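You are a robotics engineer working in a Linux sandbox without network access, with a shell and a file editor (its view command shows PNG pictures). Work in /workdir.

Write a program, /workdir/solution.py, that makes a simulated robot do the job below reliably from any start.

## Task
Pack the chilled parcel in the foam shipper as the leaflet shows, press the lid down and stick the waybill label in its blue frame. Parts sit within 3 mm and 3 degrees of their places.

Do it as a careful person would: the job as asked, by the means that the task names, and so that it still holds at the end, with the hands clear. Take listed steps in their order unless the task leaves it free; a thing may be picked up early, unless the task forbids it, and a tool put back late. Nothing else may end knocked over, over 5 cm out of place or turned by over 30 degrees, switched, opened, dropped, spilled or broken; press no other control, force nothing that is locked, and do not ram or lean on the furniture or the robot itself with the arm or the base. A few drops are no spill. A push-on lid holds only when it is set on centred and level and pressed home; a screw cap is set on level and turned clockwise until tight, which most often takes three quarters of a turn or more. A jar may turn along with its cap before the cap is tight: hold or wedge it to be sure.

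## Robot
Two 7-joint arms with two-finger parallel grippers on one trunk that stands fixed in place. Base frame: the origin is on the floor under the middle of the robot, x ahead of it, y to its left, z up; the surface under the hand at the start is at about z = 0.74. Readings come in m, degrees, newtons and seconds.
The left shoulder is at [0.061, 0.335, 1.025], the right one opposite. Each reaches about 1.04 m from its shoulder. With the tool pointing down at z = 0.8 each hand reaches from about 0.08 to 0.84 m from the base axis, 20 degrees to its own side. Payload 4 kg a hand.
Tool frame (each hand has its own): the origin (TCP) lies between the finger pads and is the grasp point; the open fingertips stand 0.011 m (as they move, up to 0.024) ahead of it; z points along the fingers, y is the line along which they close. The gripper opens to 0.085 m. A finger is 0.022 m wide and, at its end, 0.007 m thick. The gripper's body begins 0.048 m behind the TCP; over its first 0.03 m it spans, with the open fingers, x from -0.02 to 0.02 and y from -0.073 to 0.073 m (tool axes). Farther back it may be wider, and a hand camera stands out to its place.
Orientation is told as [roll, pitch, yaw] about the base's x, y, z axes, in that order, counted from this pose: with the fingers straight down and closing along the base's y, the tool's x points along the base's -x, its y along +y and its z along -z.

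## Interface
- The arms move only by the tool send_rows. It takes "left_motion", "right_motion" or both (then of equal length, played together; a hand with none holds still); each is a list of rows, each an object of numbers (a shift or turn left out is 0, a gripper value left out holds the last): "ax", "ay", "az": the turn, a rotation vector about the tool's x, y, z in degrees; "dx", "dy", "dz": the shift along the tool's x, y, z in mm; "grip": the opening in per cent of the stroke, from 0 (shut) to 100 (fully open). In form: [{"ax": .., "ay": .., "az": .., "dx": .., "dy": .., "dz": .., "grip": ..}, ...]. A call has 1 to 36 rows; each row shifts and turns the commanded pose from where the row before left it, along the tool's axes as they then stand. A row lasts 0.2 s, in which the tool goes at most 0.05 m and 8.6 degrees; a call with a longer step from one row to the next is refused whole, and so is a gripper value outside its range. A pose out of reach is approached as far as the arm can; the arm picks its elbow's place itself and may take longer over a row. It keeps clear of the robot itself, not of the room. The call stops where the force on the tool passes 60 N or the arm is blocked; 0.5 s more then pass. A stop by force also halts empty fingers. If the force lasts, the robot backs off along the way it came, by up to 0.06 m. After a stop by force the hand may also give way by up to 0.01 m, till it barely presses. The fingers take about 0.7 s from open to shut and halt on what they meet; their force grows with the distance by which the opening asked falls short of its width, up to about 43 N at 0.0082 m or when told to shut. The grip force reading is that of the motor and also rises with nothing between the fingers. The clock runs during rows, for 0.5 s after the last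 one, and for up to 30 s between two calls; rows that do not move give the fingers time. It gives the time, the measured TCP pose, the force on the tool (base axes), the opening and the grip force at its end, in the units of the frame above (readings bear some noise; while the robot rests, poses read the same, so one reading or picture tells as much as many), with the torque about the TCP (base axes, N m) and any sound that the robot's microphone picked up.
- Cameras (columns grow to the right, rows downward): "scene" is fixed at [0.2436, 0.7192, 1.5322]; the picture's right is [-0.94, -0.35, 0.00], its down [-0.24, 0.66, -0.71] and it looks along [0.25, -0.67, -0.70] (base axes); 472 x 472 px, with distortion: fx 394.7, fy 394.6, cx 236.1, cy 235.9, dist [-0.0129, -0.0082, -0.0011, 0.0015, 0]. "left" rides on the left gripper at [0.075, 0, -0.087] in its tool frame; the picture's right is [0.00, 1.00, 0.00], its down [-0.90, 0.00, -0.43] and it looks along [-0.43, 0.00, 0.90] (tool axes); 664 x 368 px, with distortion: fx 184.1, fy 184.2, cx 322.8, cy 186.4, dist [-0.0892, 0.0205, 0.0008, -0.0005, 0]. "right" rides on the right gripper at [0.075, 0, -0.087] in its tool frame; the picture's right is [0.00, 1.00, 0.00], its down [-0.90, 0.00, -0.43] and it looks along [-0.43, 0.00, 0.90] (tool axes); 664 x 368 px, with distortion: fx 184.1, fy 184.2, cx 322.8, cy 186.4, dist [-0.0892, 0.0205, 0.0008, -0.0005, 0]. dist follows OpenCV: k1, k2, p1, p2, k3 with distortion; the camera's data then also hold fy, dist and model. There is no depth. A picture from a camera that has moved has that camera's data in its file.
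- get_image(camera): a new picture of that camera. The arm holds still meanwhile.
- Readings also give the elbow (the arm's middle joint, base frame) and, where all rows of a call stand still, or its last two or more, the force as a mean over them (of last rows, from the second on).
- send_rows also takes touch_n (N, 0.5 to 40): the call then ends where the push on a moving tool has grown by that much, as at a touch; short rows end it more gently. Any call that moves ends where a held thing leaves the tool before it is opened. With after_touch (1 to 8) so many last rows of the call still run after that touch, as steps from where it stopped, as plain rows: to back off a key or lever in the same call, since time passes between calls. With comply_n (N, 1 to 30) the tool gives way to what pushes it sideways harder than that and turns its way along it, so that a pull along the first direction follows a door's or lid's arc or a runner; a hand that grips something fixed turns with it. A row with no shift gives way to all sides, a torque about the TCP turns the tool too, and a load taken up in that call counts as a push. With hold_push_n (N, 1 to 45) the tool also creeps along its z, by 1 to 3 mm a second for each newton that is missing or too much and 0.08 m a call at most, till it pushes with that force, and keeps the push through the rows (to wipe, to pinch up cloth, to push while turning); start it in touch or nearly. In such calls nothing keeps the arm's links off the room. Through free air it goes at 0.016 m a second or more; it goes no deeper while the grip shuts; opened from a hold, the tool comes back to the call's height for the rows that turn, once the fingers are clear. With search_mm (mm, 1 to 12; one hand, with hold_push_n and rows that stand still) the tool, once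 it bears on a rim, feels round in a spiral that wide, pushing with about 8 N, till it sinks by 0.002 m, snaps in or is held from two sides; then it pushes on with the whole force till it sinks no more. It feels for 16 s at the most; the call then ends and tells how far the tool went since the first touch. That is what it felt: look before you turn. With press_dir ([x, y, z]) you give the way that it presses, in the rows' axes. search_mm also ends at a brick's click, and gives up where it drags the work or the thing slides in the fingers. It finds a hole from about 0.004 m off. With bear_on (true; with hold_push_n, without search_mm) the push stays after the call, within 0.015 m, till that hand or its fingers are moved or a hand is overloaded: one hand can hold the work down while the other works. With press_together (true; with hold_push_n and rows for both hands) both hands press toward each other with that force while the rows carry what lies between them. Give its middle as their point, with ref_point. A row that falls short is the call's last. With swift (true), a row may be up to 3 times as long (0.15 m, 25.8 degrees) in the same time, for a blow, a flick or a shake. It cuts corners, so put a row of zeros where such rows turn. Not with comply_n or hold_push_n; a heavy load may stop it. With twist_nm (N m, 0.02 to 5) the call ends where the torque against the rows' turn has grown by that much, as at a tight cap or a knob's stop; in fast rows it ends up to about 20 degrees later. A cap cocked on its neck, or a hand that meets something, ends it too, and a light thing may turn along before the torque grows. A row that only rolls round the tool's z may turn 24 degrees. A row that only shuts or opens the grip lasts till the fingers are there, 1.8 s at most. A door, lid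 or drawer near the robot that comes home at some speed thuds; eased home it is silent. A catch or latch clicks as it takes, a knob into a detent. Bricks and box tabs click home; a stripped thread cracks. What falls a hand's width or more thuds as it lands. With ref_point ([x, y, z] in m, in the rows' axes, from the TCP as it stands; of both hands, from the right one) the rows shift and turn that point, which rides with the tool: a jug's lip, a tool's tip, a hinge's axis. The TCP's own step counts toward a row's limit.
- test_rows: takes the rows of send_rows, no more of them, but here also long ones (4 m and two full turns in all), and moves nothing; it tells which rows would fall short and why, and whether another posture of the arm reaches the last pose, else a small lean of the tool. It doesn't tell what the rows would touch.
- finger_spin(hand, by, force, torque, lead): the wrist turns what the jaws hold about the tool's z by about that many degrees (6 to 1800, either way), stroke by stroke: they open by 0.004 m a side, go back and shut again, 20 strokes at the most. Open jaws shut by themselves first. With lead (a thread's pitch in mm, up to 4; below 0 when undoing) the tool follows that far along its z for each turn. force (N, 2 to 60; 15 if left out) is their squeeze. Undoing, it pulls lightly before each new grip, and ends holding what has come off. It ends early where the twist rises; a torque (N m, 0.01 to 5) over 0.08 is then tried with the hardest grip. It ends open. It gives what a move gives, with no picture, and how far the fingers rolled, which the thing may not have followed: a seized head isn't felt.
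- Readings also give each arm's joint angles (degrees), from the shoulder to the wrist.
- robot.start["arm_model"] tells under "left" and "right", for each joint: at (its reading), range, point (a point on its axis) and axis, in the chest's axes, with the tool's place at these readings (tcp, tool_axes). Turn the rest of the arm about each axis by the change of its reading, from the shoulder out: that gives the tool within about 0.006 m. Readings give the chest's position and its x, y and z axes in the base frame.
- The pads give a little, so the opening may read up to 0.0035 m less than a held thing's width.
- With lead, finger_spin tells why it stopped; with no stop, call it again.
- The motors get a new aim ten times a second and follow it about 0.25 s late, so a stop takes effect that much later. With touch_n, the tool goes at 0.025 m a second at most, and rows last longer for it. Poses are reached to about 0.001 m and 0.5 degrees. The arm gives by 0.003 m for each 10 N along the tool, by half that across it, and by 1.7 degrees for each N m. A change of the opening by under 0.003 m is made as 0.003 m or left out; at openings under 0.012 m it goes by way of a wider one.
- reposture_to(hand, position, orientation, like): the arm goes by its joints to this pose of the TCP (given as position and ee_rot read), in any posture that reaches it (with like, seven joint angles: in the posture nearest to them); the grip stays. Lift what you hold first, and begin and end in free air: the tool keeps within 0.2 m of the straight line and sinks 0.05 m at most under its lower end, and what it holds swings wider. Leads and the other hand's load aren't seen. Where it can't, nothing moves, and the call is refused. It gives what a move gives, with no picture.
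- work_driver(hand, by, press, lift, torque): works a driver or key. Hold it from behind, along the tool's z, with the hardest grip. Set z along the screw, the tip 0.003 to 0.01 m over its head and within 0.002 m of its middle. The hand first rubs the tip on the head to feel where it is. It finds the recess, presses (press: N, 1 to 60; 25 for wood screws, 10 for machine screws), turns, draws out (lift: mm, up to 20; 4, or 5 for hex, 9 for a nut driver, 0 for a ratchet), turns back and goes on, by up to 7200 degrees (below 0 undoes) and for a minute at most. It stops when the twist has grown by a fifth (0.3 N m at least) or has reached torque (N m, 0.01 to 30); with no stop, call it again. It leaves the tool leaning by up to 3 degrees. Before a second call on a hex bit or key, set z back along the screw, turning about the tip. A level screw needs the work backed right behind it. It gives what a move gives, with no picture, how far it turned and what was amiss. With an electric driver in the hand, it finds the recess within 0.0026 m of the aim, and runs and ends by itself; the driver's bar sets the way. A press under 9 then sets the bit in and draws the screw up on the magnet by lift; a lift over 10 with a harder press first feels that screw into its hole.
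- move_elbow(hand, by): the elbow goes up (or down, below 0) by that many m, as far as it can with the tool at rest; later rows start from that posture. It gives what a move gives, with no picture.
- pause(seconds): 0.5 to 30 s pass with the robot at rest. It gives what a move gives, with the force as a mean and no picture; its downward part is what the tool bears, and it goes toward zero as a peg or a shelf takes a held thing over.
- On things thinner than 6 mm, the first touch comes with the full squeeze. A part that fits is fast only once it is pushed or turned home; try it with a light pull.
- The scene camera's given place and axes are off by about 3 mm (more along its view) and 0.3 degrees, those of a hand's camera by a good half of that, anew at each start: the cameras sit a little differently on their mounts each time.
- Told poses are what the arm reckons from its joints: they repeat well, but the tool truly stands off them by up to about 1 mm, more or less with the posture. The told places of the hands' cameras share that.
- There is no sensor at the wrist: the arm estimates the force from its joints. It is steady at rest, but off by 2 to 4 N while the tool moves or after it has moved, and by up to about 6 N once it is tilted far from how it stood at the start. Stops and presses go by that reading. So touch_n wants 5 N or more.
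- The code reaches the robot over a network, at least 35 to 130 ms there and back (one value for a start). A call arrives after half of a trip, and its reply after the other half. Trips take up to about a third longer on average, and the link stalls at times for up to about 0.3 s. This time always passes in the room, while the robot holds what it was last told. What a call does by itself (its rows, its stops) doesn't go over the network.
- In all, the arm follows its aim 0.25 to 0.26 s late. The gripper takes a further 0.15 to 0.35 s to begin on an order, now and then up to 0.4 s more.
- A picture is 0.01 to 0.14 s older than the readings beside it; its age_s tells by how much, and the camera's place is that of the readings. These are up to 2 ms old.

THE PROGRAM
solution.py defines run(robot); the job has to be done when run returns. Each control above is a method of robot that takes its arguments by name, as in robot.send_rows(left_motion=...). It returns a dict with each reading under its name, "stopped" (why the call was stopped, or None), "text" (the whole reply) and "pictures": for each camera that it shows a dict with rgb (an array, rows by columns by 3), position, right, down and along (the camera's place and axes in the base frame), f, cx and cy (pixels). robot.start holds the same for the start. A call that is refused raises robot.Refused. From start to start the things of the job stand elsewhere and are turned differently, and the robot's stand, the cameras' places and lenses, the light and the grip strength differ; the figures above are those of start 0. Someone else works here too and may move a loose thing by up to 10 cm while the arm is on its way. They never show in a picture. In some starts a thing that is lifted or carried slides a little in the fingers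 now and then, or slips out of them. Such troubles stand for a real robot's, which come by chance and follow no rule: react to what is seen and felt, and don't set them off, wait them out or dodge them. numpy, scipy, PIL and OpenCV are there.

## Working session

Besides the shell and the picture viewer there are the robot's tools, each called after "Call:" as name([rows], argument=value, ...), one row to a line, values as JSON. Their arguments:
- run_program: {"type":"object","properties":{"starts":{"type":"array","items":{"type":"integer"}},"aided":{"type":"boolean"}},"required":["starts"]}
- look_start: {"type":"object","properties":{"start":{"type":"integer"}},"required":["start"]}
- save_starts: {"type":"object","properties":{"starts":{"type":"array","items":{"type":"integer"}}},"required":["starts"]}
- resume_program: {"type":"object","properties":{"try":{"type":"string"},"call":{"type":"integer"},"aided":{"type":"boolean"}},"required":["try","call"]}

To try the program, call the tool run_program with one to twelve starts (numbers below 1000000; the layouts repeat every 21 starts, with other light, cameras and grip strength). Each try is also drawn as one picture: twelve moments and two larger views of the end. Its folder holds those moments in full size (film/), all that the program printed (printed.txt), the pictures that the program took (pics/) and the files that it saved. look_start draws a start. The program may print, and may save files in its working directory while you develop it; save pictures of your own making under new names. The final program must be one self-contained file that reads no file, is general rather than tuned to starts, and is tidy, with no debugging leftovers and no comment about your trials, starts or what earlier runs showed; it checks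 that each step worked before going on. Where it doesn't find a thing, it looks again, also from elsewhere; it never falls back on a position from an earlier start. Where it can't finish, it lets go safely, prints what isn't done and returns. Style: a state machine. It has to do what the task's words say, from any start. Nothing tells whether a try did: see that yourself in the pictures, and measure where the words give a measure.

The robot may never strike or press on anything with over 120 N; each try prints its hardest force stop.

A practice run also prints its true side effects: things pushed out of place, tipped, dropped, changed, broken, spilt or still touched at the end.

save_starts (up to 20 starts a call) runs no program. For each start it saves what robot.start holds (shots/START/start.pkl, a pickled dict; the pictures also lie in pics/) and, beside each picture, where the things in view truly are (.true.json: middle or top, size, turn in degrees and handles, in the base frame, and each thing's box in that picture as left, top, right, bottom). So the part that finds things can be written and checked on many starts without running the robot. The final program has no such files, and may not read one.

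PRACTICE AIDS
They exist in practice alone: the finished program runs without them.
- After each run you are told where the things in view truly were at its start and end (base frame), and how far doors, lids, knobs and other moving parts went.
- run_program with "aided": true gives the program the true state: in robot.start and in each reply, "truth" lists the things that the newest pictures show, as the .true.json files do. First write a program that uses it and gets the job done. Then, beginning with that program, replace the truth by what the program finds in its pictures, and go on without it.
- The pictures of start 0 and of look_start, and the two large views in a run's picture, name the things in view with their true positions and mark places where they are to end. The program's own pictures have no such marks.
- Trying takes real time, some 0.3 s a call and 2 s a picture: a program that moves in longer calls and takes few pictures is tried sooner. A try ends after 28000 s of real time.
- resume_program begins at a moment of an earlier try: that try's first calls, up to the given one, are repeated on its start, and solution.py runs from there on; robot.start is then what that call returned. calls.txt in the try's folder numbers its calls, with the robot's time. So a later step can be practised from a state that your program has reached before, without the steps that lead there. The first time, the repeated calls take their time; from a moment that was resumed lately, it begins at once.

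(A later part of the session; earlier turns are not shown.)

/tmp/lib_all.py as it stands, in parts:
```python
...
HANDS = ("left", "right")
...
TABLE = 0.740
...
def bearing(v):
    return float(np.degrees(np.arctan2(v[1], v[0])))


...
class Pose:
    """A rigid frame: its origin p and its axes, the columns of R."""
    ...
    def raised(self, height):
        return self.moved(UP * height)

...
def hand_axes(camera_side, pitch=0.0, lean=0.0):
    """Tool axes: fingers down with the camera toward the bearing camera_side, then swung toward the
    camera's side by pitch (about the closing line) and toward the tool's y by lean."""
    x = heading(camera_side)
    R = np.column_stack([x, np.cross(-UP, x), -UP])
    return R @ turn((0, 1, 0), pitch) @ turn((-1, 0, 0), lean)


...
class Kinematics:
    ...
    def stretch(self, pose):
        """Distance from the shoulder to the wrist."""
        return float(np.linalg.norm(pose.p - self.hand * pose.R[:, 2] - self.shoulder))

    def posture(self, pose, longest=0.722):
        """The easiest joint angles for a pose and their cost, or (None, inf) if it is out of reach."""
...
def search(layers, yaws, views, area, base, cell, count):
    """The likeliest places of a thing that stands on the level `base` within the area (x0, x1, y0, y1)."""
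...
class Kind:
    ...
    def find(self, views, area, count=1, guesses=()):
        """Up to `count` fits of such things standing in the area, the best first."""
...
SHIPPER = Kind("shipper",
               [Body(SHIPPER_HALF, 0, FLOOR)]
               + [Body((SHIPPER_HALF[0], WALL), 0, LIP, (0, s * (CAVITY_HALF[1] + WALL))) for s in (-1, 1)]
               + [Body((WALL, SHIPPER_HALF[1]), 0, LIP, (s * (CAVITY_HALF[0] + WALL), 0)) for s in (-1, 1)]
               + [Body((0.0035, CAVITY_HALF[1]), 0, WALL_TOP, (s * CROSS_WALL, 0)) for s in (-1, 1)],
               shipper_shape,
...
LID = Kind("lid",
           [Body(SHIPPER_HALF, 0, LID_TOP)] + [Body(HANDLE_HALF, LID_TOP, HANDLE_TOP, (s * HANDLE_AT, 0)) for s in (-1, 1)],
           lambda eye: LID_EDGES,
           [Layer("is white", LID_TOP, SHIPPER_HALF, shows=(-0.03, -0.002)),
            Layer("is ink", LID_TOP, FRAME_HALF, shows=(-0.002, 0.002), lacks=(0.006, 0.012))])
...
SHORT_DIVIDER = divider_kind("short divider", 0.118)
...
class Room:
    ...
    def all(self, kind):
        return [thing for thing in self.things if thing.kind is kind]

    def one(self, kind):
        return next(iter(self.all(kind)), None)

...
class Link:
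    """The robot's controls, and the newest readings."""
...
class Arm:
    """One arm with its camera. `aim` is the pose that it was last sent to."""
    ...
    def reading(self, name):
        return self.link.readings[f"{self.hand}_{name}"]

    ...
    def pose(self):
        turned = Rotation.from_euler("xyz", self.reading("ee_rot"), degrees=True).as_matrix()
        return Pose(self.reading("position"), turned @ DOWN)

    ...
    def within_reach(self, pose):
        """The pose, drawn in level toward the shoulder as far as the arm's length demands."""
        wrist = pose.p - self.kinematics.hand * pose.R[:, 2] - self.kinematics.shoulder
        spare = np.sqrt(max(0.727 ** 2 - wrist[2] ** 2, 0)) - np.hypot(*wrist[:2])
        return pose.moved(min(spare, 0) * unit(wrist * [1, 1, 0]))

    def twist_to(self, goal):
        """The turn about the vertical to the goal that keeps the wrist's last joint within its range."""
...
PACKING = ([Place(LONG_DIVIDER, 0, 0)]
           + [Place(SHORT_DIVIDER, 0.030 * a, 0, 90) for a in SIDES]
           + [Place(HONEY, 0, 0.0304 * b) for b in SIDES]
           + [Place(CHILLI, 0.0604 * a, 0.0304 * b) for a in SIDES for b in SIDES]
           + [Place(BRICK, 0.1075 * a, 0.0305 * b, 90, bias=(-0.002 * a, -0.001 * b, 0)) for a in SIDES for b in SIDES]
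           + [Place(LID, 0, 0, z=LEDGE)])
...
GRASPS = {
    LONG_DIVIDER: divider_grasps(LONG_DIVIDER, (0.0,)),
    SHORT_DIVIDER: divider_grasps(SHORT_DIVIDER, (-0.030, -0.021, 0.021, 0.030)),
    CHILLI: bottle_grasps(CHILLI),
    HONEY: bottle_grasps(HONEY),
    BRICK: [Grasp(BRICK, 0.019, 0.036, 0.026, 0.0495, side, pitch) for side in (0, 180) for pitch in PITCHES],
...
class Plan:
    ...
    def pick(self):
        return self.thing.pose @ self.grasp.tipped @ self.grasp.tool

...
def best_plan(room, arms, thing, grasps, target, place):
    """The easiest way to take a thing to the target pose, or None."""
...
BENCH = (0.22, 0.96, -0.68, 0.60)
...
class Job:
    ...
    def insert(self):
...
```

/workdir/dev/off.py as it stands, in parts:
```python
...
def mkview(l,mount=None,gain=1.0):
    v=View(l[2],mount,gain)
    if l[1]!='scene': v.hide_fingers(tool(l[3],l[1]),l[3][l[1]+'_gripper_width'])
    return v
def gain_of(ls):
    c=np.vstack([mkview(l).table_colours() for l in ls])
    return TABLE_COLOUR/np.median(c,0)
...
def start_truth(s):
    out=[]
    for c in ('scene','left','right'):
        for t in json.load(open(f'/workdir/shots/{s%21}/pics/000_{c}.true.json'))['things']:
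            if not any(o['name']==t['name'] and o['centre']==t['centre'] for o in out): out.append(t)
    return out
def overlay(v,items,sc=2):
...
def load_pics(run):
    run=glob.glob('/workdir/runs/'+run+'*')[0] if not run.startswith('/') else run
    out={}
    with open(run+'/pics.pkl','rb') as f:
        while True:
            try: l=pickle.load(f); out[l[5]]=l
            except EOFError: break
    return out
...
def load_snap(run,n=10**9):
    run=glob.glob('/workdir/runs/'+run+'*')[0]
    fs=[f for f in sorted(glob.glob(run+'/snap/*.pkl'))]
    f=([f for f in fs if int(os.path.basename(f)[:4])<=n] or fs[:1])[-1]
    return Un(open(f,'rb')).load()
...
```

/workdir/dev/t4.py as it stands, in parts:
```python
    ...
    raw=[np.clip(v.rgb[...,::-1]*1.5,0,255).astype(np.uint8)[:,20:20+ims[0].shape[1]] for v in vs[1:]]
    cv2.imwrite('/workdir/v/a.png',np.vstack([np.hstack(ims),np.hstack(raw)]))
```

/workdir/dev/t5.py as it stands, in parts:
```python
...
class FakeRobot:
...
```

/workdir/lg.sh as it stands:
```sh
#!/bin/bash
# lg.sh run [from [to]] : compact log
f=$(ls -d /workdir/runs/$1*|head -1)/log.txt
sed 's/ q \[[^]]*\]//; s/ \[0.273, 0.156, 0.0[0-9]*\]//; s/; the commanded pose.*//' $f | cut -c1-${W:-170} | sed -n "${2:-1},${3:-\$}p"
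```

```bash
cd /workdir && sed -n 80,122p runs/009_start5/log.txt | cut -c1-260; echo ......; sed -n 284,325p runs/009_start5/log.txt | cut -c1-230
```

```text
  #59 t149.1 send_ r n8 [0.5081, -0.0539, 0.8951] F [0.6, 0.1, 0.0] w 0.0139 0.1 q [25, 38, -11, 82, 8, 61, -42] 
  #60 t150.7 send_ r n1 [0.5082, -0.0538, 0.8946] F [0.4, 0.2, -0.1] w 0.0847 0.1 q [25, 38, -11, 82, 8, 60, -42] 
  #61 pic right | true-believed box [0.5, 1.0, 0.0] yaw -0.0 tilt 0 | shipper [-0.5, -0.3] -0.0
     fit[sight_shipper] share 1.00 n212 shift [-0.2, 0.1, 0.0] turn 0.1
     fit[inspect] share 1.00 n64 shift [0.3, 0.5, -0.5] turn 0.2
== choose #61 t150.7 
== approach #61 t150.7 short divider right pitch 12 lean 0 depth 30 cost 5
  #62 t156.9 send_ r n36 [0.6439, -0.0518, 0.8737] F [1.1, -0.1, -0.6] w 0.0197 0.0 q [41, 75, 87, 36, -78, 108, -175] right hand out of reach, approached as far as the arm can: row 23 (row 23: joint 7 at its end (1 is at the shoulder); short by 0.006 m and 7.
  #63 t169.9 repos r n0 [0.726, -0.0508, 0.8619] F [-0.2, 1.0, -1.5] w 0.0197 0.1 q [15, 67, -15, 28, 2, 81, 69] 
  #64 t171.1 send_ r n2 [0.7249, -0.051, 0.8329] F [0.5, -0.9, -0.3] w 0.0197 0.1 q [14, 68, -15, 32, 2, 76, 70] 
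  #65 pic right | true-believed base [-0.6, -1.2, 0.0] yaw 0.3 tilt 0 | shipper [-0.3, -0.4] 0.0
     fit[locate] share 1.00 n64 shift [0.2, -0.3, 0.0] turn 0.2
== take #65 t171.1 
  #66 t172.2 send_ r n2 [0.7257, -0.0507, 0.8202] F [1.9, -0.3, -1.8] w 0.0197 0.0 q [14, 69, -15, 31, 2, 76, 70] 
  #67 t174.6 send_ r n9 [0.7258, -0.0512, 0.7851] F [-0.3, -0.8, -0.6] w 0.0197 0.2 q [14, 71, -15, 34, 3, 72, 71] 
  #68 t175.9 send_ r n1 [0.7258, -0.0512, 0.7853] F [-0.3, -0.8, -0.5] w 0.0027 20.8 q [14, 71, -15, 34, 3, 72, 71] 
  #69 t177.4 send_ r n4 [0.7259, -0.051, 0.8044] F [-0.5, 0.3, -0.7] w 0.0027 21.0 q [14, 70, -15, 32, 3, 74, 70] 
== carry #69 t177.4 
  #70 t183.6 send_ r n36 [0.6197, -0.0232, 0.8887] F [0.8, -0.8, -1.0] w 0.0027 21.1 q [22, 79, -102, 22, 96, 116, 176] right hand out of reach, approached as far as the arm can: row 20 (row 20: joint 6, 7 at its end (1 is at the shoulder); short by 0.002 m an
!! setback reposture_to was refused: it found no way there; nothing moved
== recover #70 t183.6 
  #71 t184.5 send_ r n3 [0.6179, -0.0244, 0.9045] F [0.9, 0.0, 0.0] w 0.0027 21.1 q [21, 78, -102, 22, 95, 117, 176] right hand out of reach, approached as far as the arm can: row 1 (row 1: joint 6, 7 at its end (1 is at the shoulder); short by 0.009 m and 0.0
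== carry #71 t184.5 
  #72 t185.3 send_ r n19 [0.6121, -0.0244, 0.9037] F [1.6, 0.4, 0.3] w 0.0027 21.5 q [20, 78, -102, 27, 94, 117, 175] right hand out of reach, approached as far as the arm can: row 1 (row 1: joint 6, 7 at its end (1 is at the shoulder); short by 0.002 m and 4.
!! setback reposture_to was refused: it found no way there; nothing moved
== recover #72 t185.3 
  #73 t186.3 send_ r n3 [0.6112, -0.0244, 0.9164] F [1.9, 0.3, 1.7] w 0.0027 21.2 q [20, 77, -101, 26, 94, 117, 176] right hand out of reach, approached as far as the arm can: row 1 (row 1: joint 6, 7 at its end (1 is at the shoulder); short by 0.013 m and 0.0
== carry #73 t186.3 
  #74 t187.1 send_ r n18 [0.6082, -0.025, 0.9155] F [0.7, 2.1, 1.3] w 0.0027 20.9 q [19, 77, -102, 29, 93, 118, 175] right hand out of reach, approached as far as the arm can: row 1 (row 1: joint 6, 7 at its end (1 is at the shoulder); short by 0.004 m and 6.0
!! setback reposture_to was refused: it found no way there; nothing moved
== recover #74 t187.1 
  #75 t188.0 send_ r n3 [0.6061, -0.0257, 0.9312] F [0.0, 0.6, 0.6] w 0.0027 21.2 q [19, 76, -101, 29, 93, 118, 175] right hand out of reach, approached as far as the arm can: row 1 (row 1: joint 6, 7 at its end (1 is at the shoulder); short by 0.009 m and 0.0
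== carry #75 t188.0 
  #76 t188.8 send_ r n18 [0.6035, -0.0248, 0.9301] F [0.8, 0.6, 0.3] w 0.0027 20.9 q [19, 76, -102, 30, 92, 118, 175] right hand out of reach, approached as far as the arm can: row 1 (row 1: joint 6, 7 at its end (1 is at the shoulder); short by 0.004 m and 6.
  #77 t202.1 repos r n0 [0.5108, 0.0061, 0.8896] F [0.4, -0.3, -0.9] w 0.0027 21.3 q [33, 38, -15, 86, 24, 52, -62] 
  #78 pic right | true-believed tool [-0.7, 0.3, -0.7] yaw -0.1 tilt 0 | shipper [-0.3, -0.4] 0.0
     fit[check_hold] share 1.00 n35 shift [0.6, 0.4, 2.7] turn 0.1
     fit[sight_shipper] share 1.00 n224 shift [0.1, 0.2, 0.0] turn 0.1
== insert #78 t202.1 
  #79 t204.8 send_ r n10 [0.5114, 0.0055, 0.8477] F [0.1, -0.2, -1.0] w 0.0027 21.5 q [33, 41, -13, 88, 25, 46, -64] 
  #80 t205.8 send_ r n2 [0.5107, 0.0064, 0.8479] F [0.3, 0.3, -1.3] w 0.0027 21.6 q [34, 41, -13, 88, 25, 46, -64] 
  #81 t210.6 send_ r n22 [0.511, 0.0069, 0.794] F [0.3, -0.4, 0.9] w 0.0027 21.3 q [35, 46, -10, 90, 27, 39, -67] stopped in row 21 (right hand): the force on the tool changed by as much as was asked; the commanded pose now lies on the row's line, as far along
  #82 t211.8 send_ r n1 [0.511, 0.0069, 0.7939] F [0.3, -0.2, 0.0] w 0.0139 0.0 q [35, 46, -10, 90, 27, 39, -67] 
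......
     fit[sight_shipper] share 0.98 n168 shift [-0.1, 0.0, 0.0] turn 0.1
     fit[inspect] share 0.84 n61 shift [0.3, -1.5, -0.9] turn 0.1
== choose #182 t371.1 
== approach #182 t371.1 ice brick left pitch 10 lean 0 depth 18 cost 12
  #183 t374.4 send_ r n13 [0.4203, -0.45, 1.0203] F [1.5, 0.0, -1.3] w 0.0847 0.0 q [-33, 12, -18, 98, 4, 70, 14] 
  #184 t378.0 send_ l n15 [0.5671, 0.363, 0.8509] F [2.4, -0.8, -0.9] w 0.036 0.0 q [-19, 41, -15, 87, 1, 54, 101] 
  #185 pic left | true-believed base [-0.9, -0.7, 0.0] yaw -0.0 tilt 0 | shipper [-1.1, -0.9] 0.1
== take #185 t378.0 
  #186 t379.2 send_ l n2 [0.5667, 0.3622, 0.8384] F [1.2, -0.4, -0.3] w 0.036 0.0 q [-19, 42, -15, 88, 1, 53, 101] 
  #187 t381.0 send_ l n6 [0.5661, 0.3616, 0.8151] F [1.6, -1.4, 0.0] w 0.036 0.2 q [-18, 44, -15, 90, 1, 50, 101] 
  #188 t382.0 send_ l n2 [0.5671, 0.3608, 0.8153] F [1.3, -1.2, 0.2] w 0.036 0.0 q [-18, 44, -15, 89, 1, 50, 101] 
  #189 t383.0 send_ l n2 [0.567, 0.3608, 0.8153] F [1.4, -1.4, 0.0] w 0.036 0.1 q [-18, 44, -15, 89, 1, 50, 101] 
  #190 t384.0 send_ l n2 [0.5652, 0.361, 0.8155] F [1.5, -1.3, -0.1] w 0.036 0.1 q [-18, 44, -15, 90, 1, 49, 101] 
  #191 t385.2 send_ l n1 [0.5652, 0.361, 0.8155] F [1.6, -1.3, 0.0] w 0.019 25.4 q [-18, 44, -15, 90, 1, 49, 101] 
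  #192 t386.6 send_ l n4 [0.5661, 0.3605, 0.8358] F [0.7, 0.1, -1.4] w 0.019 25.9 q [-19, 42, -15, 89, 1, 52, 100] 
== carry #192 t386.6 
  #193 t388.3 send_ l n16 [0.565, 0.2672, 0.9244] F [1.9, -0.5, 0.1] w 0.0 20.0 q [-6, 32, -12, 88, -4, 58, 75] heard: thud stopped in row 6 (left hand): the held thing left the tool; the commanded pose is now the measured one
!! setback the left arm was stopped on its way
== recover #193 t388.3 
  #194 t389.7 send_ l n1 [0.5655, 0.2669, 0.9244] F [1.7, -1.4, -0.2] w 0.036 0.0 q [-6, 32, -12, 88, -4, 58, 75] 
  #195 t391.2 send_ l n2 [0.5649, 0.2672, 0.9504] F [-0.1, -1.0, 0.1] w 0.0853 0.1 q [-6, 30, -12, 86, -4, 61, 75] 
  #196 pic left | true-believed base [1.8, -2.0, 0.0] yaw 4.0 tilt 0 | shipper [-1.1, -0.9] 0.1
  #197 pic scene | true-believed base [1.8, -2.0, 0.0] yaw 4.0 tilt 0 | shipper [-1.1, -0.9] 0.1
== choose #197 t391.2 
== approach #197 t391.2 ice brick left pitch 10 lean 0 depth 18 cost 11
  #198 t393.1 send_ l n5 [0.5682, 0.3599, 0.852] F [0.6, -2.6, 0.0] w 0.0364 0.1 q [-18, 41, -15, 88, 0, 54, 98] 
  #199 pic left | true-believed base [-0.7, -1.0, 0.0] yaw 0.8 tilt 0 | shipper [-1.1, -0.9] 0.1
== take #199 t393.1 
  #200 t394.3 send_ l n2 [0.5683, 0.3575, 0.8389] F [0.5, -1.5, -0.9] w 0.0364 0.0 q [-18, 42, -14, 89, 0, 52, 97] 
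  #201 t396.1 send_ l n6 [0.5677, 0.3575, 0.8155] F [0.3, -2.1, -1.1] w 0.0364 0.0 q [-18, 44, -14, 90, 0, 49, 98] 
  #202 t397.3 send_ l n1 [0.5677, 0.3576, 0.8156] F [0.4, -2.0, -0.9] w 0.019 25.9 q [-18, 44, -14, 90, 0, 49, 98] 
  #203 t398.7 send_ l n4 [0.5679, 0.3578, 0.8363] F [1.2, -2.7, -2.4] w 0.019 25.5 q [-18, 42, -15, 89, 0, 52, 97] 
== carry #203 t398.7 
  #204 t403.2 send_ l n15 [0.5605, -0.135, 0.9255] F [1.8, -3.3, -3.2] w 0.019 25.8 q [51, 52, 14, 48, -5, 73, -36] 
  #205 pic left | true-believed tool [-0.9, -0.1, -0.3] yaw 0.2 tilt 0 | shipper [-1.1, -0.9] 0.1
     fit[check_hold] share 1.00 n59 shift [-0.2, -0.6, -0.9] turn 1.8
     fit[sight_shipper] share 0.95 n99 shift [-0.5, 0.6, 0.0] turn 0.2
== insert #205 t403.2 
  #206 t406.9 send_ l n10 [0.5579, -0.1335, 0.8837] F [2.6, -1.0, -2.6] w 0.019 25.6 q [52, 53, 16, 54, -7, 66, -36] 
  #207 t411.6 send_ l n22 [0.5588, -0.1356, 0.8303] F [0.8, -1.5, 0.1] w 0.019 25.6 q [52, 57, 15, 57, -7, 60, -36] stopped in row 21 (left hand): the force on the tool changed by as much as was asked; the commanded pose now lies 
  #208 t412.8 send_ l n1 [0.5588, -0.1356, 0.8303] F [1.1, -1.7, -0.4] w 0.0258 0.1 q [52, 57, 15, 57, -7, 60, -36] 
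== inspect #208 t412.8 
```

```bash
cd /workdir && W=150 ./lg.sh 021 | grep -v "^     fit" | sed -n '18,110p' | cut -c1-150
```

```text
  #271 t472.7 send_ l n1 [0.5791, 0.0832, 0.9151] F [1.4, -0.7, 0.5] w 0.0847 0.1 
  #272 t473.9 send_ l n3 [0.5791, 0.0832, 0.9151] F [1.3, -0.6, 0.5] w 0.0847 0.1 
  #273 t475.7 send_ l n6 [0.4513, 0.0791, 0.951] F [2.2, -0.7, -0.1] w 0.0847 0.1 
  #274 pic left | true-believed base [-103.0, -191.8, 54.0] yaw 5.6 tilt 0 | shipper [1.9, 0.6] 0.2
     truth foam shipper [0.484, 0.077, 0.771] yaw 4.0 tilt 0 [0.74, 0.803]
     truth foam lid [0.483, 0.077, 0.831] yaw 4.0 tilt 0 [0.794, 0.868]
  #275 t477.6 send_ l n6 [0.5818, 0.0828, 0.8974] F [0.9, -0.6, -0.3] w 0.0847 0.0 
  #276 t479.2 send_ l n5 [0.5817, 0.0831, 0.8675] F [1.6, 0.0, 2.4] w 0.0847 0.0 
  #277 t480.4 send_ l n1 [0.5818, 0.0833, 0.8678] F [1.3, 0.1, 2.0] w 0.0692 1.0 
  #278 t482.2 send_ l n6 [0.5813, 0.0832, 0.8757] F [0.7, 1.0, -1.3] w 0.0692 1.0 
pulled
  #279 pic left | true-believed box [2.2, 0.0, 4.0] yaw 0.2 tilt 2 | shipper [1.9, 0.6] 0.2
     truth foam shipper [0.484, 0.077, 0.771] yaw 4.0 tilt 0 [0.74, 0.803]
     truth foam lid [0.483, 0.077, 0.835] yaw 4.0 tilt 2 [0.794, 0.877]
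  #280 t483.6 send_ l n4 [0.582, 0.0834, 0.8679] F [1.2, -0.4, 1.7] w 0.0692 1.1 
  #281 t484.8 send_ l n1 [0.5819, 0.0835, 0.8678] F [0.9, -0.3, 0.8] w 0.0851 0.0 
  #282 t486.0 send_ l n3 [0.5817, 0.0832, 0.8978] F [1.2, -0.3, -1.8] w 0.0851 0.1 
  #283 t487.6 send_ l n5 [0.4817, 0.0764, 0.9031] F [2.8, 0.4, 0.2] w 0.0 27.8 
  #284 t489.6 send_ l n7 [0.4809, 0.0764, 0.8746] F [0.8, -0.5, 1.1] w 0.0 28.3 
  #285 t493.6 send_ l n17 [0.4815, 0.0762, 0.8673] F [1.6, 0.4, 11.4] w 0.0 25.2 
pressed 10
  #286 pic left | true-believed box [2.2, 0.0, 0.0] yaw 0.2 tilt 0 | shipper [1.9, 0.6] 0.2
     truth foam shipper [0.484, 0.077, 0.771] yaw 4.0 tilt 0 [0.74, 0.803]
     truth foam lid [0.483, 0.077, 0.831] yaw 4.0 tilt 0 [0.794, 0.868]
  #287 t495.5 send_ l n6 [0.4815, 0.0765, 0.9013] F [0.0, -0.3, -0.4] w 0.0 27.9 
  #288 t496.5 send_ l n2 [0.4802, 0.0759, 0.9041] F [0.3, 1.2, -1.3] w 0.0 27.8 
  #289 t498.1 send_ l n5 [0.5812, 0.0836, 0.8988] F [1.1, -0.8, 0.8] w 0.0851 0.0 
  #290 t499.7 send_ l n5 [0.5807, 0.0836, 0.8683] F [1.2, 0.4, 0.0] w 0.0851 0.1 
  #291 t500.9 send_ l n1 [0.5807, 0.0833, 0.8687] F [1.1, -0.3, 0.5] w 0.0695 0.7 
  #292 t502.6 send_ l n6 [0.5813, 0.0837, 0.8766] F [1.8, 0.4, -0.9] w 0.0695 0.6 
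pulled
  #293 pic left | true-believed box [3.2, -0.1, 2.0] yaw 0.2 tilt 1 | shipper [1.9, 0.6] 0.2
     truth foam shipper [0.484, 0.077, 0.771] yaw 4.0 tilt 0 [0.74, 0.803]
     truth foam lid [0.484, 0.077, 0.833] yaw 4.0 tilt 1 [0.794, 0.872]
  #294 t504.1 send_ l n4 [0.581, 0.0837, 0.8687] F [2.6, 0.7, 1.1] w 0.0695 0.5 
  #295 t505.3 send_ l n1 [0.581, 0.0837, 0.8687] F [2.1, 0.9, 0.5] w 0.0851 0.1 
  #296 t506.5 send_ l n3 [0.5809, 0.0835, 0.8988] F [1.6, 0.6, -0.2] w 0.0851 0.0 
  #297 t508.1 send_ l n5 [0.4808, 0.0768, 0.9041] F [2.4, 2.0, 1.2] w 0.0 19.4 
  #298 t510.1 send_ l n7 [0.4803, 0.0765, 0.8749] F [1.1, -0.3, 1.2] w 0.0 19.8 
  #299 t514.1 send_ l n17 [0.4817, 0.0762, 0.8628] F [-1.7, 2.0, 20.9] w 0.0 25.1 
pressed 20
  #300 pic left | true-believed box [3.2, -0.1, -4.0] yaw 0.2 tilt 0 | shipper [1.9, 0.6] 0.2
     truth foam shipper [0.484, 0.077, 0.767] yaw 4.0 tilt 0 [0.736, 0.799]
     truth foam lid [0.484, 0.077, 0.827] yaw 4.0 tilt 0 [0.79, 0.864]
  #301 t516.0 send_ l n6 [0.4805, 0.0768, 0.8923] F [1.8, 0.5, -1.0] w 0.0 19.1 
  #302 t517.0 send_ l n2 [0.4802, 0.0773, 0.9041] F [0.4, -0.4, 0.0] w 0.0 19.1 
  #303 t518.5 send_ l n5 [0.5815, 0.0835, 0.8986] F [0.5, -0.1, 0.0] w 0.0851 0.1 
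  #304 t520.1 send_ l n5 [0.5818, 0.0836, 0.8686] F [1.1, 0.3, 1.2] w 0.0851 0.1 
  #305 t521.3 send_ l n1 [0.5817, 0.0834, 0.8686] F [1.2, 0.0, 1.5] w 0.0695 0.7 
  #306 t523.1 send_ l n6 [0.5813, 0.0832, 0.877] F [1.9, 0.8, -0.6] w 0.0692 0.1 
pulled
  #307 pic left | true-believed box [3.2, -0.1, 3.0] yaw 0.2 tilt 1 | shipper [1.9, 0.6] 0.2
     truth foam shipper [0.484, 0.077, 0.771] yaw 4.0 tilt 0 [0.74, 0.803]
     truth foam lid [0.484, 0.077, 0.834] yaw 4.0 tilt 1 [0.794, 0.875]
  #308 t524.6 send_ l n4 [0.5815, 0.0833, 0.8684] F [1.0, -0.3, 2.8] w 0.0695 1.1 
  #309 t525.8 send_ l n1 [0.5815, 0.0833, 0.8682] F [0.9, -0.2, 1.1] w 0.0851 0.0 
  #310 t527.0 send_ l n3 [0.5814, 0.0833, 0.8986] F [1.7, 0.8, -0.6] w 0.0851 0.1 
  #311 t528.6 send_ l n5 [0.4807, 0.0764, 0.9038] F [2.8, 0.0, 0.5] w 0.0 27.9 
  #312 t530.6 send_ l n7 [0.4804, 0.0773, 0.8743] F [1.7, 1.1, 0.8] w 0.0 27.5 
  #313 t534.5 send_ l n17 [0.483, 0.0753, 0.8619] F [-3.4, 1.0, 32.0] w 0.0 25.0 
pressed 32
  #314 pic left | true-believed box [4.1, -1.1, -4.0] yaw 0.2 tilt 0 | shipper [2.9, -0.4] 0.2
     truth foam shipper [0.485, 0.076, 0.766] yaw 4.0 tilt 0 [0.734, 0.797]
     truth foam lid [0.485, 0.076, 0.827] yaw 4.0 tilt 0 [0.79, 0.864]
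  #315 t536.4 send_ l n6 [0.4809, 0.0761, 0.885] F [1.1, 0.0, 0.5] w 0.0 28.1 
  #316 t537.4 send_ l n2 [0.4804, 0.0776, 0.9034] F [1.5, -0.2, 0.0] w 0.0 28.0 
  #317 t539.0 send_ l n5 [0.5819, 0.0841, 0.8971] F [-0.8, -0.3, 0.4] w 0.0851 0.0 
  #318 t540.6 send_ l n5 [0.5811, 0.084, 0.8674] F [1.4, -1.1, 1.0] w 0.0851 0.1 
  #319 t541.8 send_ l n1 [0.5812, 0.0835, 0.8682] F [1.9, -2.5, 1.5] w 0.0699 1.9 
  #320 t543.6 send_ l n6 [0.5812, 0.084, 0.8762] F [0.2, -0.2, -0.3] w 0.0695 0.6 
pulled
  #321 pic left | true-believed box [3.2, -0.1, 3.0] yaw 0.2 tilt 1 | shipper [2.9, 0.6] 0.2
     truth foam shipper [0.485, 0.077, 0.771] yaw 4.0 tilt 0 [0.74, 0.803]
     truth foam lid [0.484, 0.077, 0.834] yaw 4.0 tilt 1 [0.794, 0.874]
  #322 t545.1 send_ l n4 [0.5817, 0.0838, 0.8681] F [2.2, -2.2, 2.9] w 0.0695 1.7 
  #323 t546.3 send_ l n1 [0.5811, 0.0843, 0.8676] F [1.8, -1.6, 1.1] w 0.0851 0.0 
  #324 t547.5 send_ l n3 [0.5813, 0.0839, 0.898] F [1.4, -0.1, 0.1] w 0.0851 0.1 
  #325 t549.0 send_ l n5 [0.4804, 0.0768, 0.9031] F [2.0, 0.8, 0.2] w 0.0 25.9 
  #326 t551.0 send_ l n7 [0.4808, 0.0771, 0.8743] F [1.2, 1.7, 0.1] w 0.0 25.4 
  #327 t555.0 send_ l n17 [0.4835, 0.0752, 0.8615] F [-6.1, 3.9, 44.6] w 0.0 24.6 
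pressed 45
  #328 pic left | true-believed box [5.1, -1.2, -4.0] yaw 0.2 tilt 0 | shipper [3.9, -0.4] 0.2
     truth foam shipper [0.486, 0.076, 0.766] yaw 4.0 tilt 0 [0.735, 0.798]
     truth foam lid [0.486, 0.076, 0.827] yaw 4.0 tilt 0 [0.79, 0.864]
  #329 t556.9 send_ l n6 [0.4808, 0.0772, 0.8767] F [1.2, 0.9, -1.1] w 0.0 26.0 
  #330 t557.9 send_ l n2 [0.4812, 0.0762, 0.9037] F [1.6, 0.4, 0.0] w 0.0 25.7 
  #331 t559.5 send_ l n5 [0.5816, 0.0836, 0.898] F [-0.3, 0.2, -1.0] w 0.0851 0.2 
  #332 t561.1 send_ l n5 [0.5815, 0.083, 0.8686] F [1.6, -0.5, 0.5] w 0.0851 0.0 
  #333 t562.2 send_ l n1 [0.5815, 0.083, 0.8686] F [1.5, -0.7, 0.8] w 0.0695 1.1 
  #334 t564.0 send_ l n6 [0.5814, 0.0828, 0.8761] F [2.1, -0.1, -1.2] w 0.0695 1.0 
pulled
  #335 pic left | true-believed box [5.1, -1.2, 3.0] yaw 0.2 tilt 1 | shipper [3.9, -0.4] 0.2
     truth foam shipper [0.486, 0.076, 0.771] yaw 4.0 tilt 0 [0.74, 0.803]
```

```bash
cd /workdir && cat dev/t5.py dev/lidscale.py dev/show.py dev/crop.py; grep -rn "test_rows" dev/*.py runs/*/calls.txt | head -5; cat > /tmp/a.py <<'E'
exec(open('/workdir/dev/off.py').read())
S=load_snap('009_start5',61); P=load_pics('009_start5')
class L: pass
l=L(); l.readings=P[61][3]
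for a in S['arms']: a.link=l
arm=S['arms'][0]; room=S['room']; place=PACKING[2]
th=[t for t in room.all(SHORT_DIVIDER) if not t.place][0]
plan=best_plan(room,S['arms'],th,GRASPS[th.kind],room.one(SHIPPER).pose@place.pose,place)
goal=arm.within_reach(plan.pick().raised(plan.grasp.depth+0.018))
print(goal.p,arm.kinematics.stretch(goal),arm.kinematics.posture(goal,0.733),arm.twist_to(goal),arm.reading('joint angles'))
E
python3 /tmp/a.py; W=220 ./lg.sh 009_start19
```

```text
from off import *
class FakeRobot:
    Refused=Exception
    def __init__(s,n): s.start=pickle.load(open(f'/workdir/shots/{n}/start.pkl','rb'))
def true_room(s):
    room=Room(); tr=start_truth(s)
    for t in tr:
        k=dict(KINDS,**{'long divider':LONG_DIVIDER,'short divider':SHORT_DIVIDER}).get(t['name'])
        if k:
            p=tpose(t)
            if k is LABEL:
                if p.R[0,0]<0: p=p@Pose.flat(0,0,0,180)
                room.dispenser=p
            if not k.period: p=Pose(p.p)
            room.things.append(Thing(k,p))
        if k is LONG_DIVIDER: room.things.append(Thing(RACK,Pose.flat(p.p[0]-0.026,p.p[1],TABLE,90)))
    return room
if __name__=='__main__':
  for s in range(20):
    link=Link(FakeRobot(s)); arms=[Arm(link,h) for h in HANDS]; room=true_room(s); sh=room.one(SHIPPER); o=[]; t0=time.time()
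    for place in PACKING:
        cands=sorted([t for t in room.all(place.kind) if not t.place],key=lambda t:np.linalg.norm(t.pose.p-sh.pose.p))
        if not cands: o.append('?'); continue
        for t in cands:
            plan=best_plan(room,arms,t,GRASPS[t.kind],sh.pose@place.pose,place)
            if plan: break
        if plan:
            g=plan.grasp; pitch=np.degrees(np.arcsin(g.tool.R[2,0]))
            o.append('%s%s%d%s:%.0f'%(place.kind.name[0],plan.arm.hand[0].upper(),round(pitch),'/%d'%round(g.tipped.tilt) if g.tipped.tilt>1 else '',plan.cost))
            arms.sort(key=lambda a:a is not plan.arm)
        else: t=cands[0]; o.append(place.kind.name[0]+'XXX')
        t.pose=sh.pose@place.pose; t.place=place
    print(s,'%.1fs'%(time.time()-t0),' '.join(o))
# lidscale.py run : fit of the lid's scale along its length in each picture
from off import *
run=sys.argv[1]; P=load_pics(run); S=load_snap(run if len(sys.argv)<3 else sys.argv[2])
for n,l in P.items():
    a=[a for a in S['arms'] if a.hand==l[1]]
    if not a: continue
    v=mkview(l,a[0].mount,a[0].gain); t=[t for t in l[4] if t['name']=='foam lid']
    if not t: continue
    t=t[0]; T=tool(l[3],l[1])
    pose=Pose.flat(*t['centre'][:2],t['centre'][2]-0.037,t['yaw'])
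    h=np.array([HANDLE_AT*np.sign(pose.local(T.p)[0]),0,0]); best=[]
    for s in np.arange(0.6,1.04,0.01):
        E=[Edges(e.plane,(e.points-h)*[s,1,1]+h,e.along,e.bright) for e in LID_EDGES]
        free=freedoms(("shift",(1,0,0),0.001),("shift",(0,1,0),0.002),("shift",UP,0.002),("turn",UP,2),("turn",pose.R[:,1],3))
        f=Fit(lambda eye:E,pose,[v],free,reaches=(4,2,2)); best.append((round(f.share,2),round(s,2),round(f.pose.tilt,1)))
    print(n,l[3][l[1]+'_gripper_width'],t['centre'],t['tilt'],sorted(best)[::-1][:3])
# show.py out cols scale run:n,n,n [run:n ...]  (overlay of true poses if OV=1)
from off import *
ims=[]; sc=float(sys.argv[3])
for a in sys.argv[4:]:
    run,ns=a.split(':'); P=load_pics(run)
    for n in map(int,ns.split(',')):
        v,l,S=runview(run,n,P)
        if not os.environ.get('MASK'): v.clear[:]=1
        im=overlay(v,[],1); im=cv2.resize(im,None,fx=sc,fy=sc,interpolation=cv2.INTER_CUBIC)
        cv2.putText(im,'%s #%d %s %s'%(run,n,l[0],l[1]),(3,12),0,0.45,(0,255,255)); ims.append(im)
c=int(sys.argv[2]); H=max(i.shape[0] for i in ims);W=max(i.shape[1] for i in ims)
ims=[cv2.copyMakeBorder(i,0,H-i.shape[0],0,W-i.shape[1],0) for i in ims]
while len(ims)%c: ims.append(np.zeros_like(ims[0]))
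cv2.imwrite('/workdir/v/'+sys.argv[1]+'.png',np.vstack([np.hstack(ims[i:i+c]) for i in range(0,len(ims),c)]))
# crop.py out cols scale run:n:x0,y0,x1,y1[:rot] ...
from off import *
ims=[]; sc=float(sys.argv[3]); C={}
for a in sys.argv[4:]:
    p=a.split(':'); P=C.setdefault(p[0],None) or load_pics(p[0]); C[p[0]]=P; l=P[int(p[1])]
    x0,y0,x1,y1=map(int,p[2].split(','))
    im=np.asarray(l[2]['rgb'])[y0:y1,x0:x1,::-1].astype(np.float32)
    im=(255*(im/255)**float(os.environ.get('G',0.7))).astype(np.uint8)
    im=cv2.resize(im,None,fx=sc,fy=sc,interpolation=cv2.INTER_CUBIC)
    if len(p)>3: im=np.ascontiguousarray(np.rot90(im,int(p[3])))
    cv2.putText(im,'%s #%s'%(p[0],p[1]),(3,12),0,0.45,(0,255,255)); ims.append(im)
c=int(sys.argv[2]); H=max(i.shape[0] for i in ims);W=max(i.shape[1] for i in ims)
ims=[cv2.copyMakeBorder(i,0,H-i.shape[0],0,W-i.shape[1],0) for i in ims]
while len(ims)%c: ims.append(np.zeros_like(ims[0]))
cv2.imwrite('/workdir/v/'+sys.argv[1]+'.png',np.vstack([np.hstack(ims[i:i+c]) for i in range(0,len(ims),c)]))
dev/e3.py:13:        t=robot.test_rows(**{h+'_motion':[{'az':200},{'az':200}]}); print(t)
runs/005_start3/calls.txt:43:43 107.5 s test_rows
runs/005_start3/calls.txt:86:86 192.7 s test_rows
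[ 0.7255 -0.0509  0.8333] 0.7077544251299798 (array([ 13.9112,  68.004 , -17.0729,  31.7463,   4.6684,  76.9676,  68.9815]), 0.924843755581122) -265.35199265170877 [25.0, 37.8, -11.0, 82.4, 7.7, 60.5, -42.4]
== survey #0 t0.0 
  #1 t5.4 send_ l n24 [0.4198, 0.4499, 1.0201] F [-0.7, -1.5, -0.3] w 0.0852 0.1 
  #2 t8.6 send_ r n13 [0.5603, -0.4201, 1.0299] F [-1.3, 0.4, -0.2] w 0.0852 0.0 
  #3 pic right
  #4 t10.7 send_ r n7 [0.5602, -0.1795, 1.03] F [-0.7, -1.6, -1.0] w 0.0852 0.1 
  #5 pic right
  #6 t15.9 send_ r n35 [0.5694, -0.103, 1.0292] F [0.5, -0.7, -1.1] w 0.0852 0.1 right hand out of reach, approached as far as the arm can: row 20 (row 20: joint 6, 7 at its end (1 is at the shoulder); short by 0.004 m a
  #7 t27.1 repos r n0 [0.5794, -0.0398, 1.0295] F [-0.7, -0.8, -0.7] w 0.0852 0.1 
  #8 pic right
!! setback the shipper isn't in sight
== recover #8 t27.1 
Traceback (most recent call last):
  File "solution.py", line 1365, in run
    else: job.run(getattr(job, RESUME[1])) if RESUME else job.run()
                                                          ~~~~~~~^^
  File "solution.py", line 1024, in run
    state = state()
  File "solution.py", line 1356, in state
    return f(job)
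  File "solution.py", line 1255, in recover
    arm.grip(self.plan.grasp.opening)
             ^^^^^^^^^^^^^^^
AttributeError: 'NoneType' object has no attribute 'grasp'

== end t27.1
```

```bash
cd /workdir/dev && cat > /tmp/a.py <<'E'
import sys; sys.path.insert(0,'/workdir/dev')
from t5 import *
link=Link(FakeRobot(0))
for h in HANDS:
    a=Arm(link,h); o=a.kinematics.outward
    for p,s in (((0.55,0.3*o,0.9),0),((0.55,0.3*o,0.9),20),((0.55,0.3*o+0.1,0.9),0)):
        P=Pose(p,hand_axes(s)); print(h,p,s,a.kinematics.posture(P)[0],bearing(P.p-a.kinematics.shoulder))
E
python3 /tmp/a.py; grep -n -A12 "test_rows\|fall short\|would" ../runs/005_start3/printed.txt | cut -c1-900 | head -20; python3 show.py a 2 1 009_start19:3,5,8
```

```text
left (0.55, np.float64(0.3), 0.9) 0 [ -5.284   33.1339 -13.7868  90.1566   8.8559  57.781  -11.0832] -3.494450412126563
left (0.55, np.float64(0.3), 0.9) 20 [ -5.284   33.1339 -13.7868  90.1566   8.8565  57.7808 -31.0835] -3.494450412126563
left (0.55, np.float64(0.4), 0.9) 0 [-16.7465  33.5909 -13.6317  89.287    8.8261  58.1779   0.638 ] 8.138286763938478
right (0.55, np.float64(-0.3), 0.9) 0 [ -5.2714  33.1137 -13.7935  90.2038   8.8594  57.7588 -11.0862] 3.514044692832631
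right (0.55, np.float64(-0.3), 0.9) 20 [ -5.2714  33.1137 -13.7935  90.2038   8.8604  57.7585   8.9132] 3.514044692832631
right (0.55, np.float64(-0.19999999999999998), 0.9) 0 [  6.7429  34.9289 -13.2014  86.7329   8.7424  59.3523 -22.0956] 14.873646727306662
43:{'stopped': None, 'text': 'left hand would fall short: row 2 (row 2: joint 6, 7 at its end (1 is at the shoulder); short by 0.002 m and 144.0 degrees; another posture of the arm reaches the last pose)', 'left hand would fall short': 'row 2 (row 2: joint 6, 7 at its end (1 is at the shoulder); short by 0.002 m and 144.0 degrees; another posture of the arm reaches the last pose)', 'truth': [{'name': 'foam shipper', 'centre': [0.484, 0.077, 0.771], 'size': [0.273, 0.156, 0.063], 'yaw': 4.0, 'tilt': 0, 'foot_top_z': [0.74, 0.803]}, {'name': 'long divider', 'centre': [0.763, 0.03, 0.767], 'size': [0.179, 0.003, 0.044], 'yaw': -90.0, 'tilt': 0, 'foot_top_z': [0.745, 0.789]}, {'name': 'short divider', 'centre': [0.725, 0.03, 0.767], 'size': [0.118, 0.003, 0.044], 'yaw': -90.0, 'tilt': 0, 'foot_top_z': [0.745, 0.789]}, {'name': 'short divider', 'centre': [0.687, 0.03, 0.767], 'size': [0.118, 
44-   like [-77, 7, -53, 101, 6, 75, -67] 0.06
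45-t112.6 jump left [0.3503, 0.4999, 1.0497] err [ 0.3 -0.1 -0.3] 0.3 F [1.6, -0.3, -0.5] T [0.08, 0.08, 0.05] w 0.0851 0.1 q [-76, 9, -53, 100, 8, 75, -68]  
46-   like [29, 48, -31, 55, 23, 82, 126] 0.74
47-t118.2 jump right [0.5138, 0.0765, 0.9499] err [-0.2 -0.5 -0.1] 0.2 F [3.8, 2.4, -1.4] T [-0.32, 0.5, 0.0] w 0.0851 0.0 q [29, 49, -31, 55, 23, 81, 126]  
48-   like [30, 41, -23, 68, 15, 75, 38] 0.02
49-t123.4 jump right [0.4842, 0.0471, 0.9496] err [ 0.2  0.1 -0.4] 0.1 F [3.2, 0.7, 0.2] T [-0.15, 0.37, -0.04] w 0.0851 0.1 q [30, 42, -22, 67, 15, 74, 38]  
50-   like [40, 40, -12, 68, 8, 73, -51] 0.03
51-t128.7 jump right [0.4542, 0.0771, 0.9501] err [0.2 0.1 0.1] 0.2 F [0.8, 0.2, 1.5] T [-0.09, -0.02, -0.04] w 0.0851 0.1 q [40, 40, -11, 67, 7, 74, -50]  
52-   like [46, 46, 0, 56, 0, 79, -136] 0.98
53-t133.8 jump right [0.4842, 0.1072, 0.9498] err [ 0.2  0.2 -0.2] 0.1 F [2.8, -0.3, -0.7] T [0.0, 0.26, -0.03] w 0.0851 0.0 q [46, 46, 1, 56, -1, 79, -135]  
54-   like [46, 46, 0, 58, 0, 76, -136] 0.98
55-t134.9 jump right [0.4839, 0.1071, 0.9298] err [-0.1  0.1 -0.2] 0.2 F [3.4, 2.6, 2.3] T [-0.3, 0.42, 0.08] w 0.0851 0.0 q [46, 46, 2, 58, -1, 76, -135]  
--
87:{'stopped': None, 'text': 'right hand would fall short: row 1, 2 (row 1: joint 6, 7 at its end (1 is at the shoulder); short by 0.001 m and 37.0 degrees; another posture of the arm reaches the last pose)', 'right hand would fall short': 'row 1, 2 (row 1: joint 6, 7 at its end (1 is at the shoulder); short by 0.001 m and 37.0 degrees; another posture of the arm reaches the last pose)', 'truth': [{'name': 'foam shipper', 'centre': [0.484, 0.077, 0.771], 'size': [0.273, 0.156, 0.063], 'yaw': 4.0, 'tilt': 0, 'foot_top_z': [0.74, 0.803]}, {'name': 'long divider', 'centre': [0.763, 0.03, 0.767], 'size': [0.179, 0.003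, 0.044], 'yaw': -90.0, 'tilt': 0, 'foot_top_z': [0.745, 0.789]}, {'name': 'short divider', 'centre': [0.725, 0.03, 0.767], 'size': [0.118, 0.003, 0.044], 'yaw': -90.0, 'tilt': 0, 'foot_top_z': [0.745, 0.789]}, {'name': 'short divider', 'centre': [0.687, 0.03, 0.767], 'size': [0
88-   like [-78, 7, -53, 101, 6, 75, -67] 0.06
89-t198.6 jump right [0.3498, -0.5005, 1.0499] err [-0.2 -0.5 -0.1] 0.1 F [3.9, 1.9, -0.1] T [-0.18, 0.47, 0.05] w 0.0851 0.1 q [-77, 9, -53, 100, 7, 75, -68]  
```

```bash
cd /workdir/dev && cat > /tmp/a.py <<'E'
import sys; sys.path.insert(0,'/workdir/dev')
from t5 import *
link=Link(FakeRobot(0))
for h in HANDS: print(Arm(link,h).kinematics.signs)
P=load_pics('009_start19'); ls=[P[n] for n in (3,5,8)]
g=gain_of(ls); print(g)
V=[mkview(l,None,g) for l in ls]
print([t for t in start_truth(19) if t['name'] in('foam shipper','foam lid')])
print([(t['name'],t['centre'],t['yaw']) for t in P[8][4] if t['name'] in('foam shipper','foam lid')])
for k in (LID,SHIPPER):
    print(k.name,[(f.pose.p,round(f.pose.yaw),f.share,f.seen) for f in k.find(V,BENCH,2)])
    print([(p.p,p.yaw,s) for p,s in search(k.layers,np.arange(0,180,4),V,BENCH,TABLE,0.004,5)])
cv2.imwrite('/workdir/v/a.png',np.vstack([overlay(v,[],1) for v in V]))
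E
python3 /tmp/a.py
```

```text
[-1.  1.  1.  1.  1.  1.  1.]
[ 1.  1. -1.  1. -1.  1. -1.]
[0.8771 0.9264 0.9629]
[{'name': 'foam shipper', 'centre': [0.629, -0.02, 0.771], 'size': [0.273, 0.156, 0.063], 'yaw': -89.0, 'tilt': 0, 'foot_top_z': [0.74, 0.803], 'box': [149, 200, 249, 285]}, {'name': 'foam lid', 'centre': [0.667, 0.226, 0.777], 'size': [0.273, 0.156, 0.074], 'yaw': 2.0, 'tilt': 0, 'foot_top_z': [0.74, 0.814], 'box': [66, 262, 221, 349]}]
[('foam shipper', [0.629, -0.02, 0.771], -89.0), ('foam lid', [0.667, 0.226, 0.777], 2.0)]
lid [(array([0.6675, 0.2259, 0.74  ]), 3, 0.8392857142857143, 280), (array([0.7173, 0.2282, 0.74  ]), 3, 0.5796460176991151, 226)]
[(array([0.6668, 0.2268, 0.74  ]), 4.0, 0.4898246228694916), (array([0.6148, 0.2228, 0.74  ]), 4.0, 0.3056124448776245), (array([0.5988, 0.2228, 0.74  ]), 4.0, 0.29050004482269287), (array([0.7188, 0.2268, 0.74  ]), 0.0, 0.2830641567707062), (array([ 0.6308, -0.0212,  0.74  ]), 92.0, 0.257161945104599)]
shipper [(array([ 0.6319, -0.0188,  0.74  ]), 91, 0.6306306306306306, 333), (array([0.6307, 0.0229, 0.74  ]), 92, 0.46474358974358976, 312)]
[(array([ 0.6308, -0.0172,  0.74  ]), 92.0, 0.7964685559272766), (array([ 0.6308, -0.0532,  0.74  ]), 92.0, 0.44246596097946167), (array([0.6308, 0.0268, 0.74  ]), 92.0, 0.42789727449417114), (array([0.6268, 0.0508, 0.74  ]), 92.0, 0.38315504789352417), (array([ 0.6308, -0.0852,  0.74  ]), 92.0, 0.3806310296058655)]
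```

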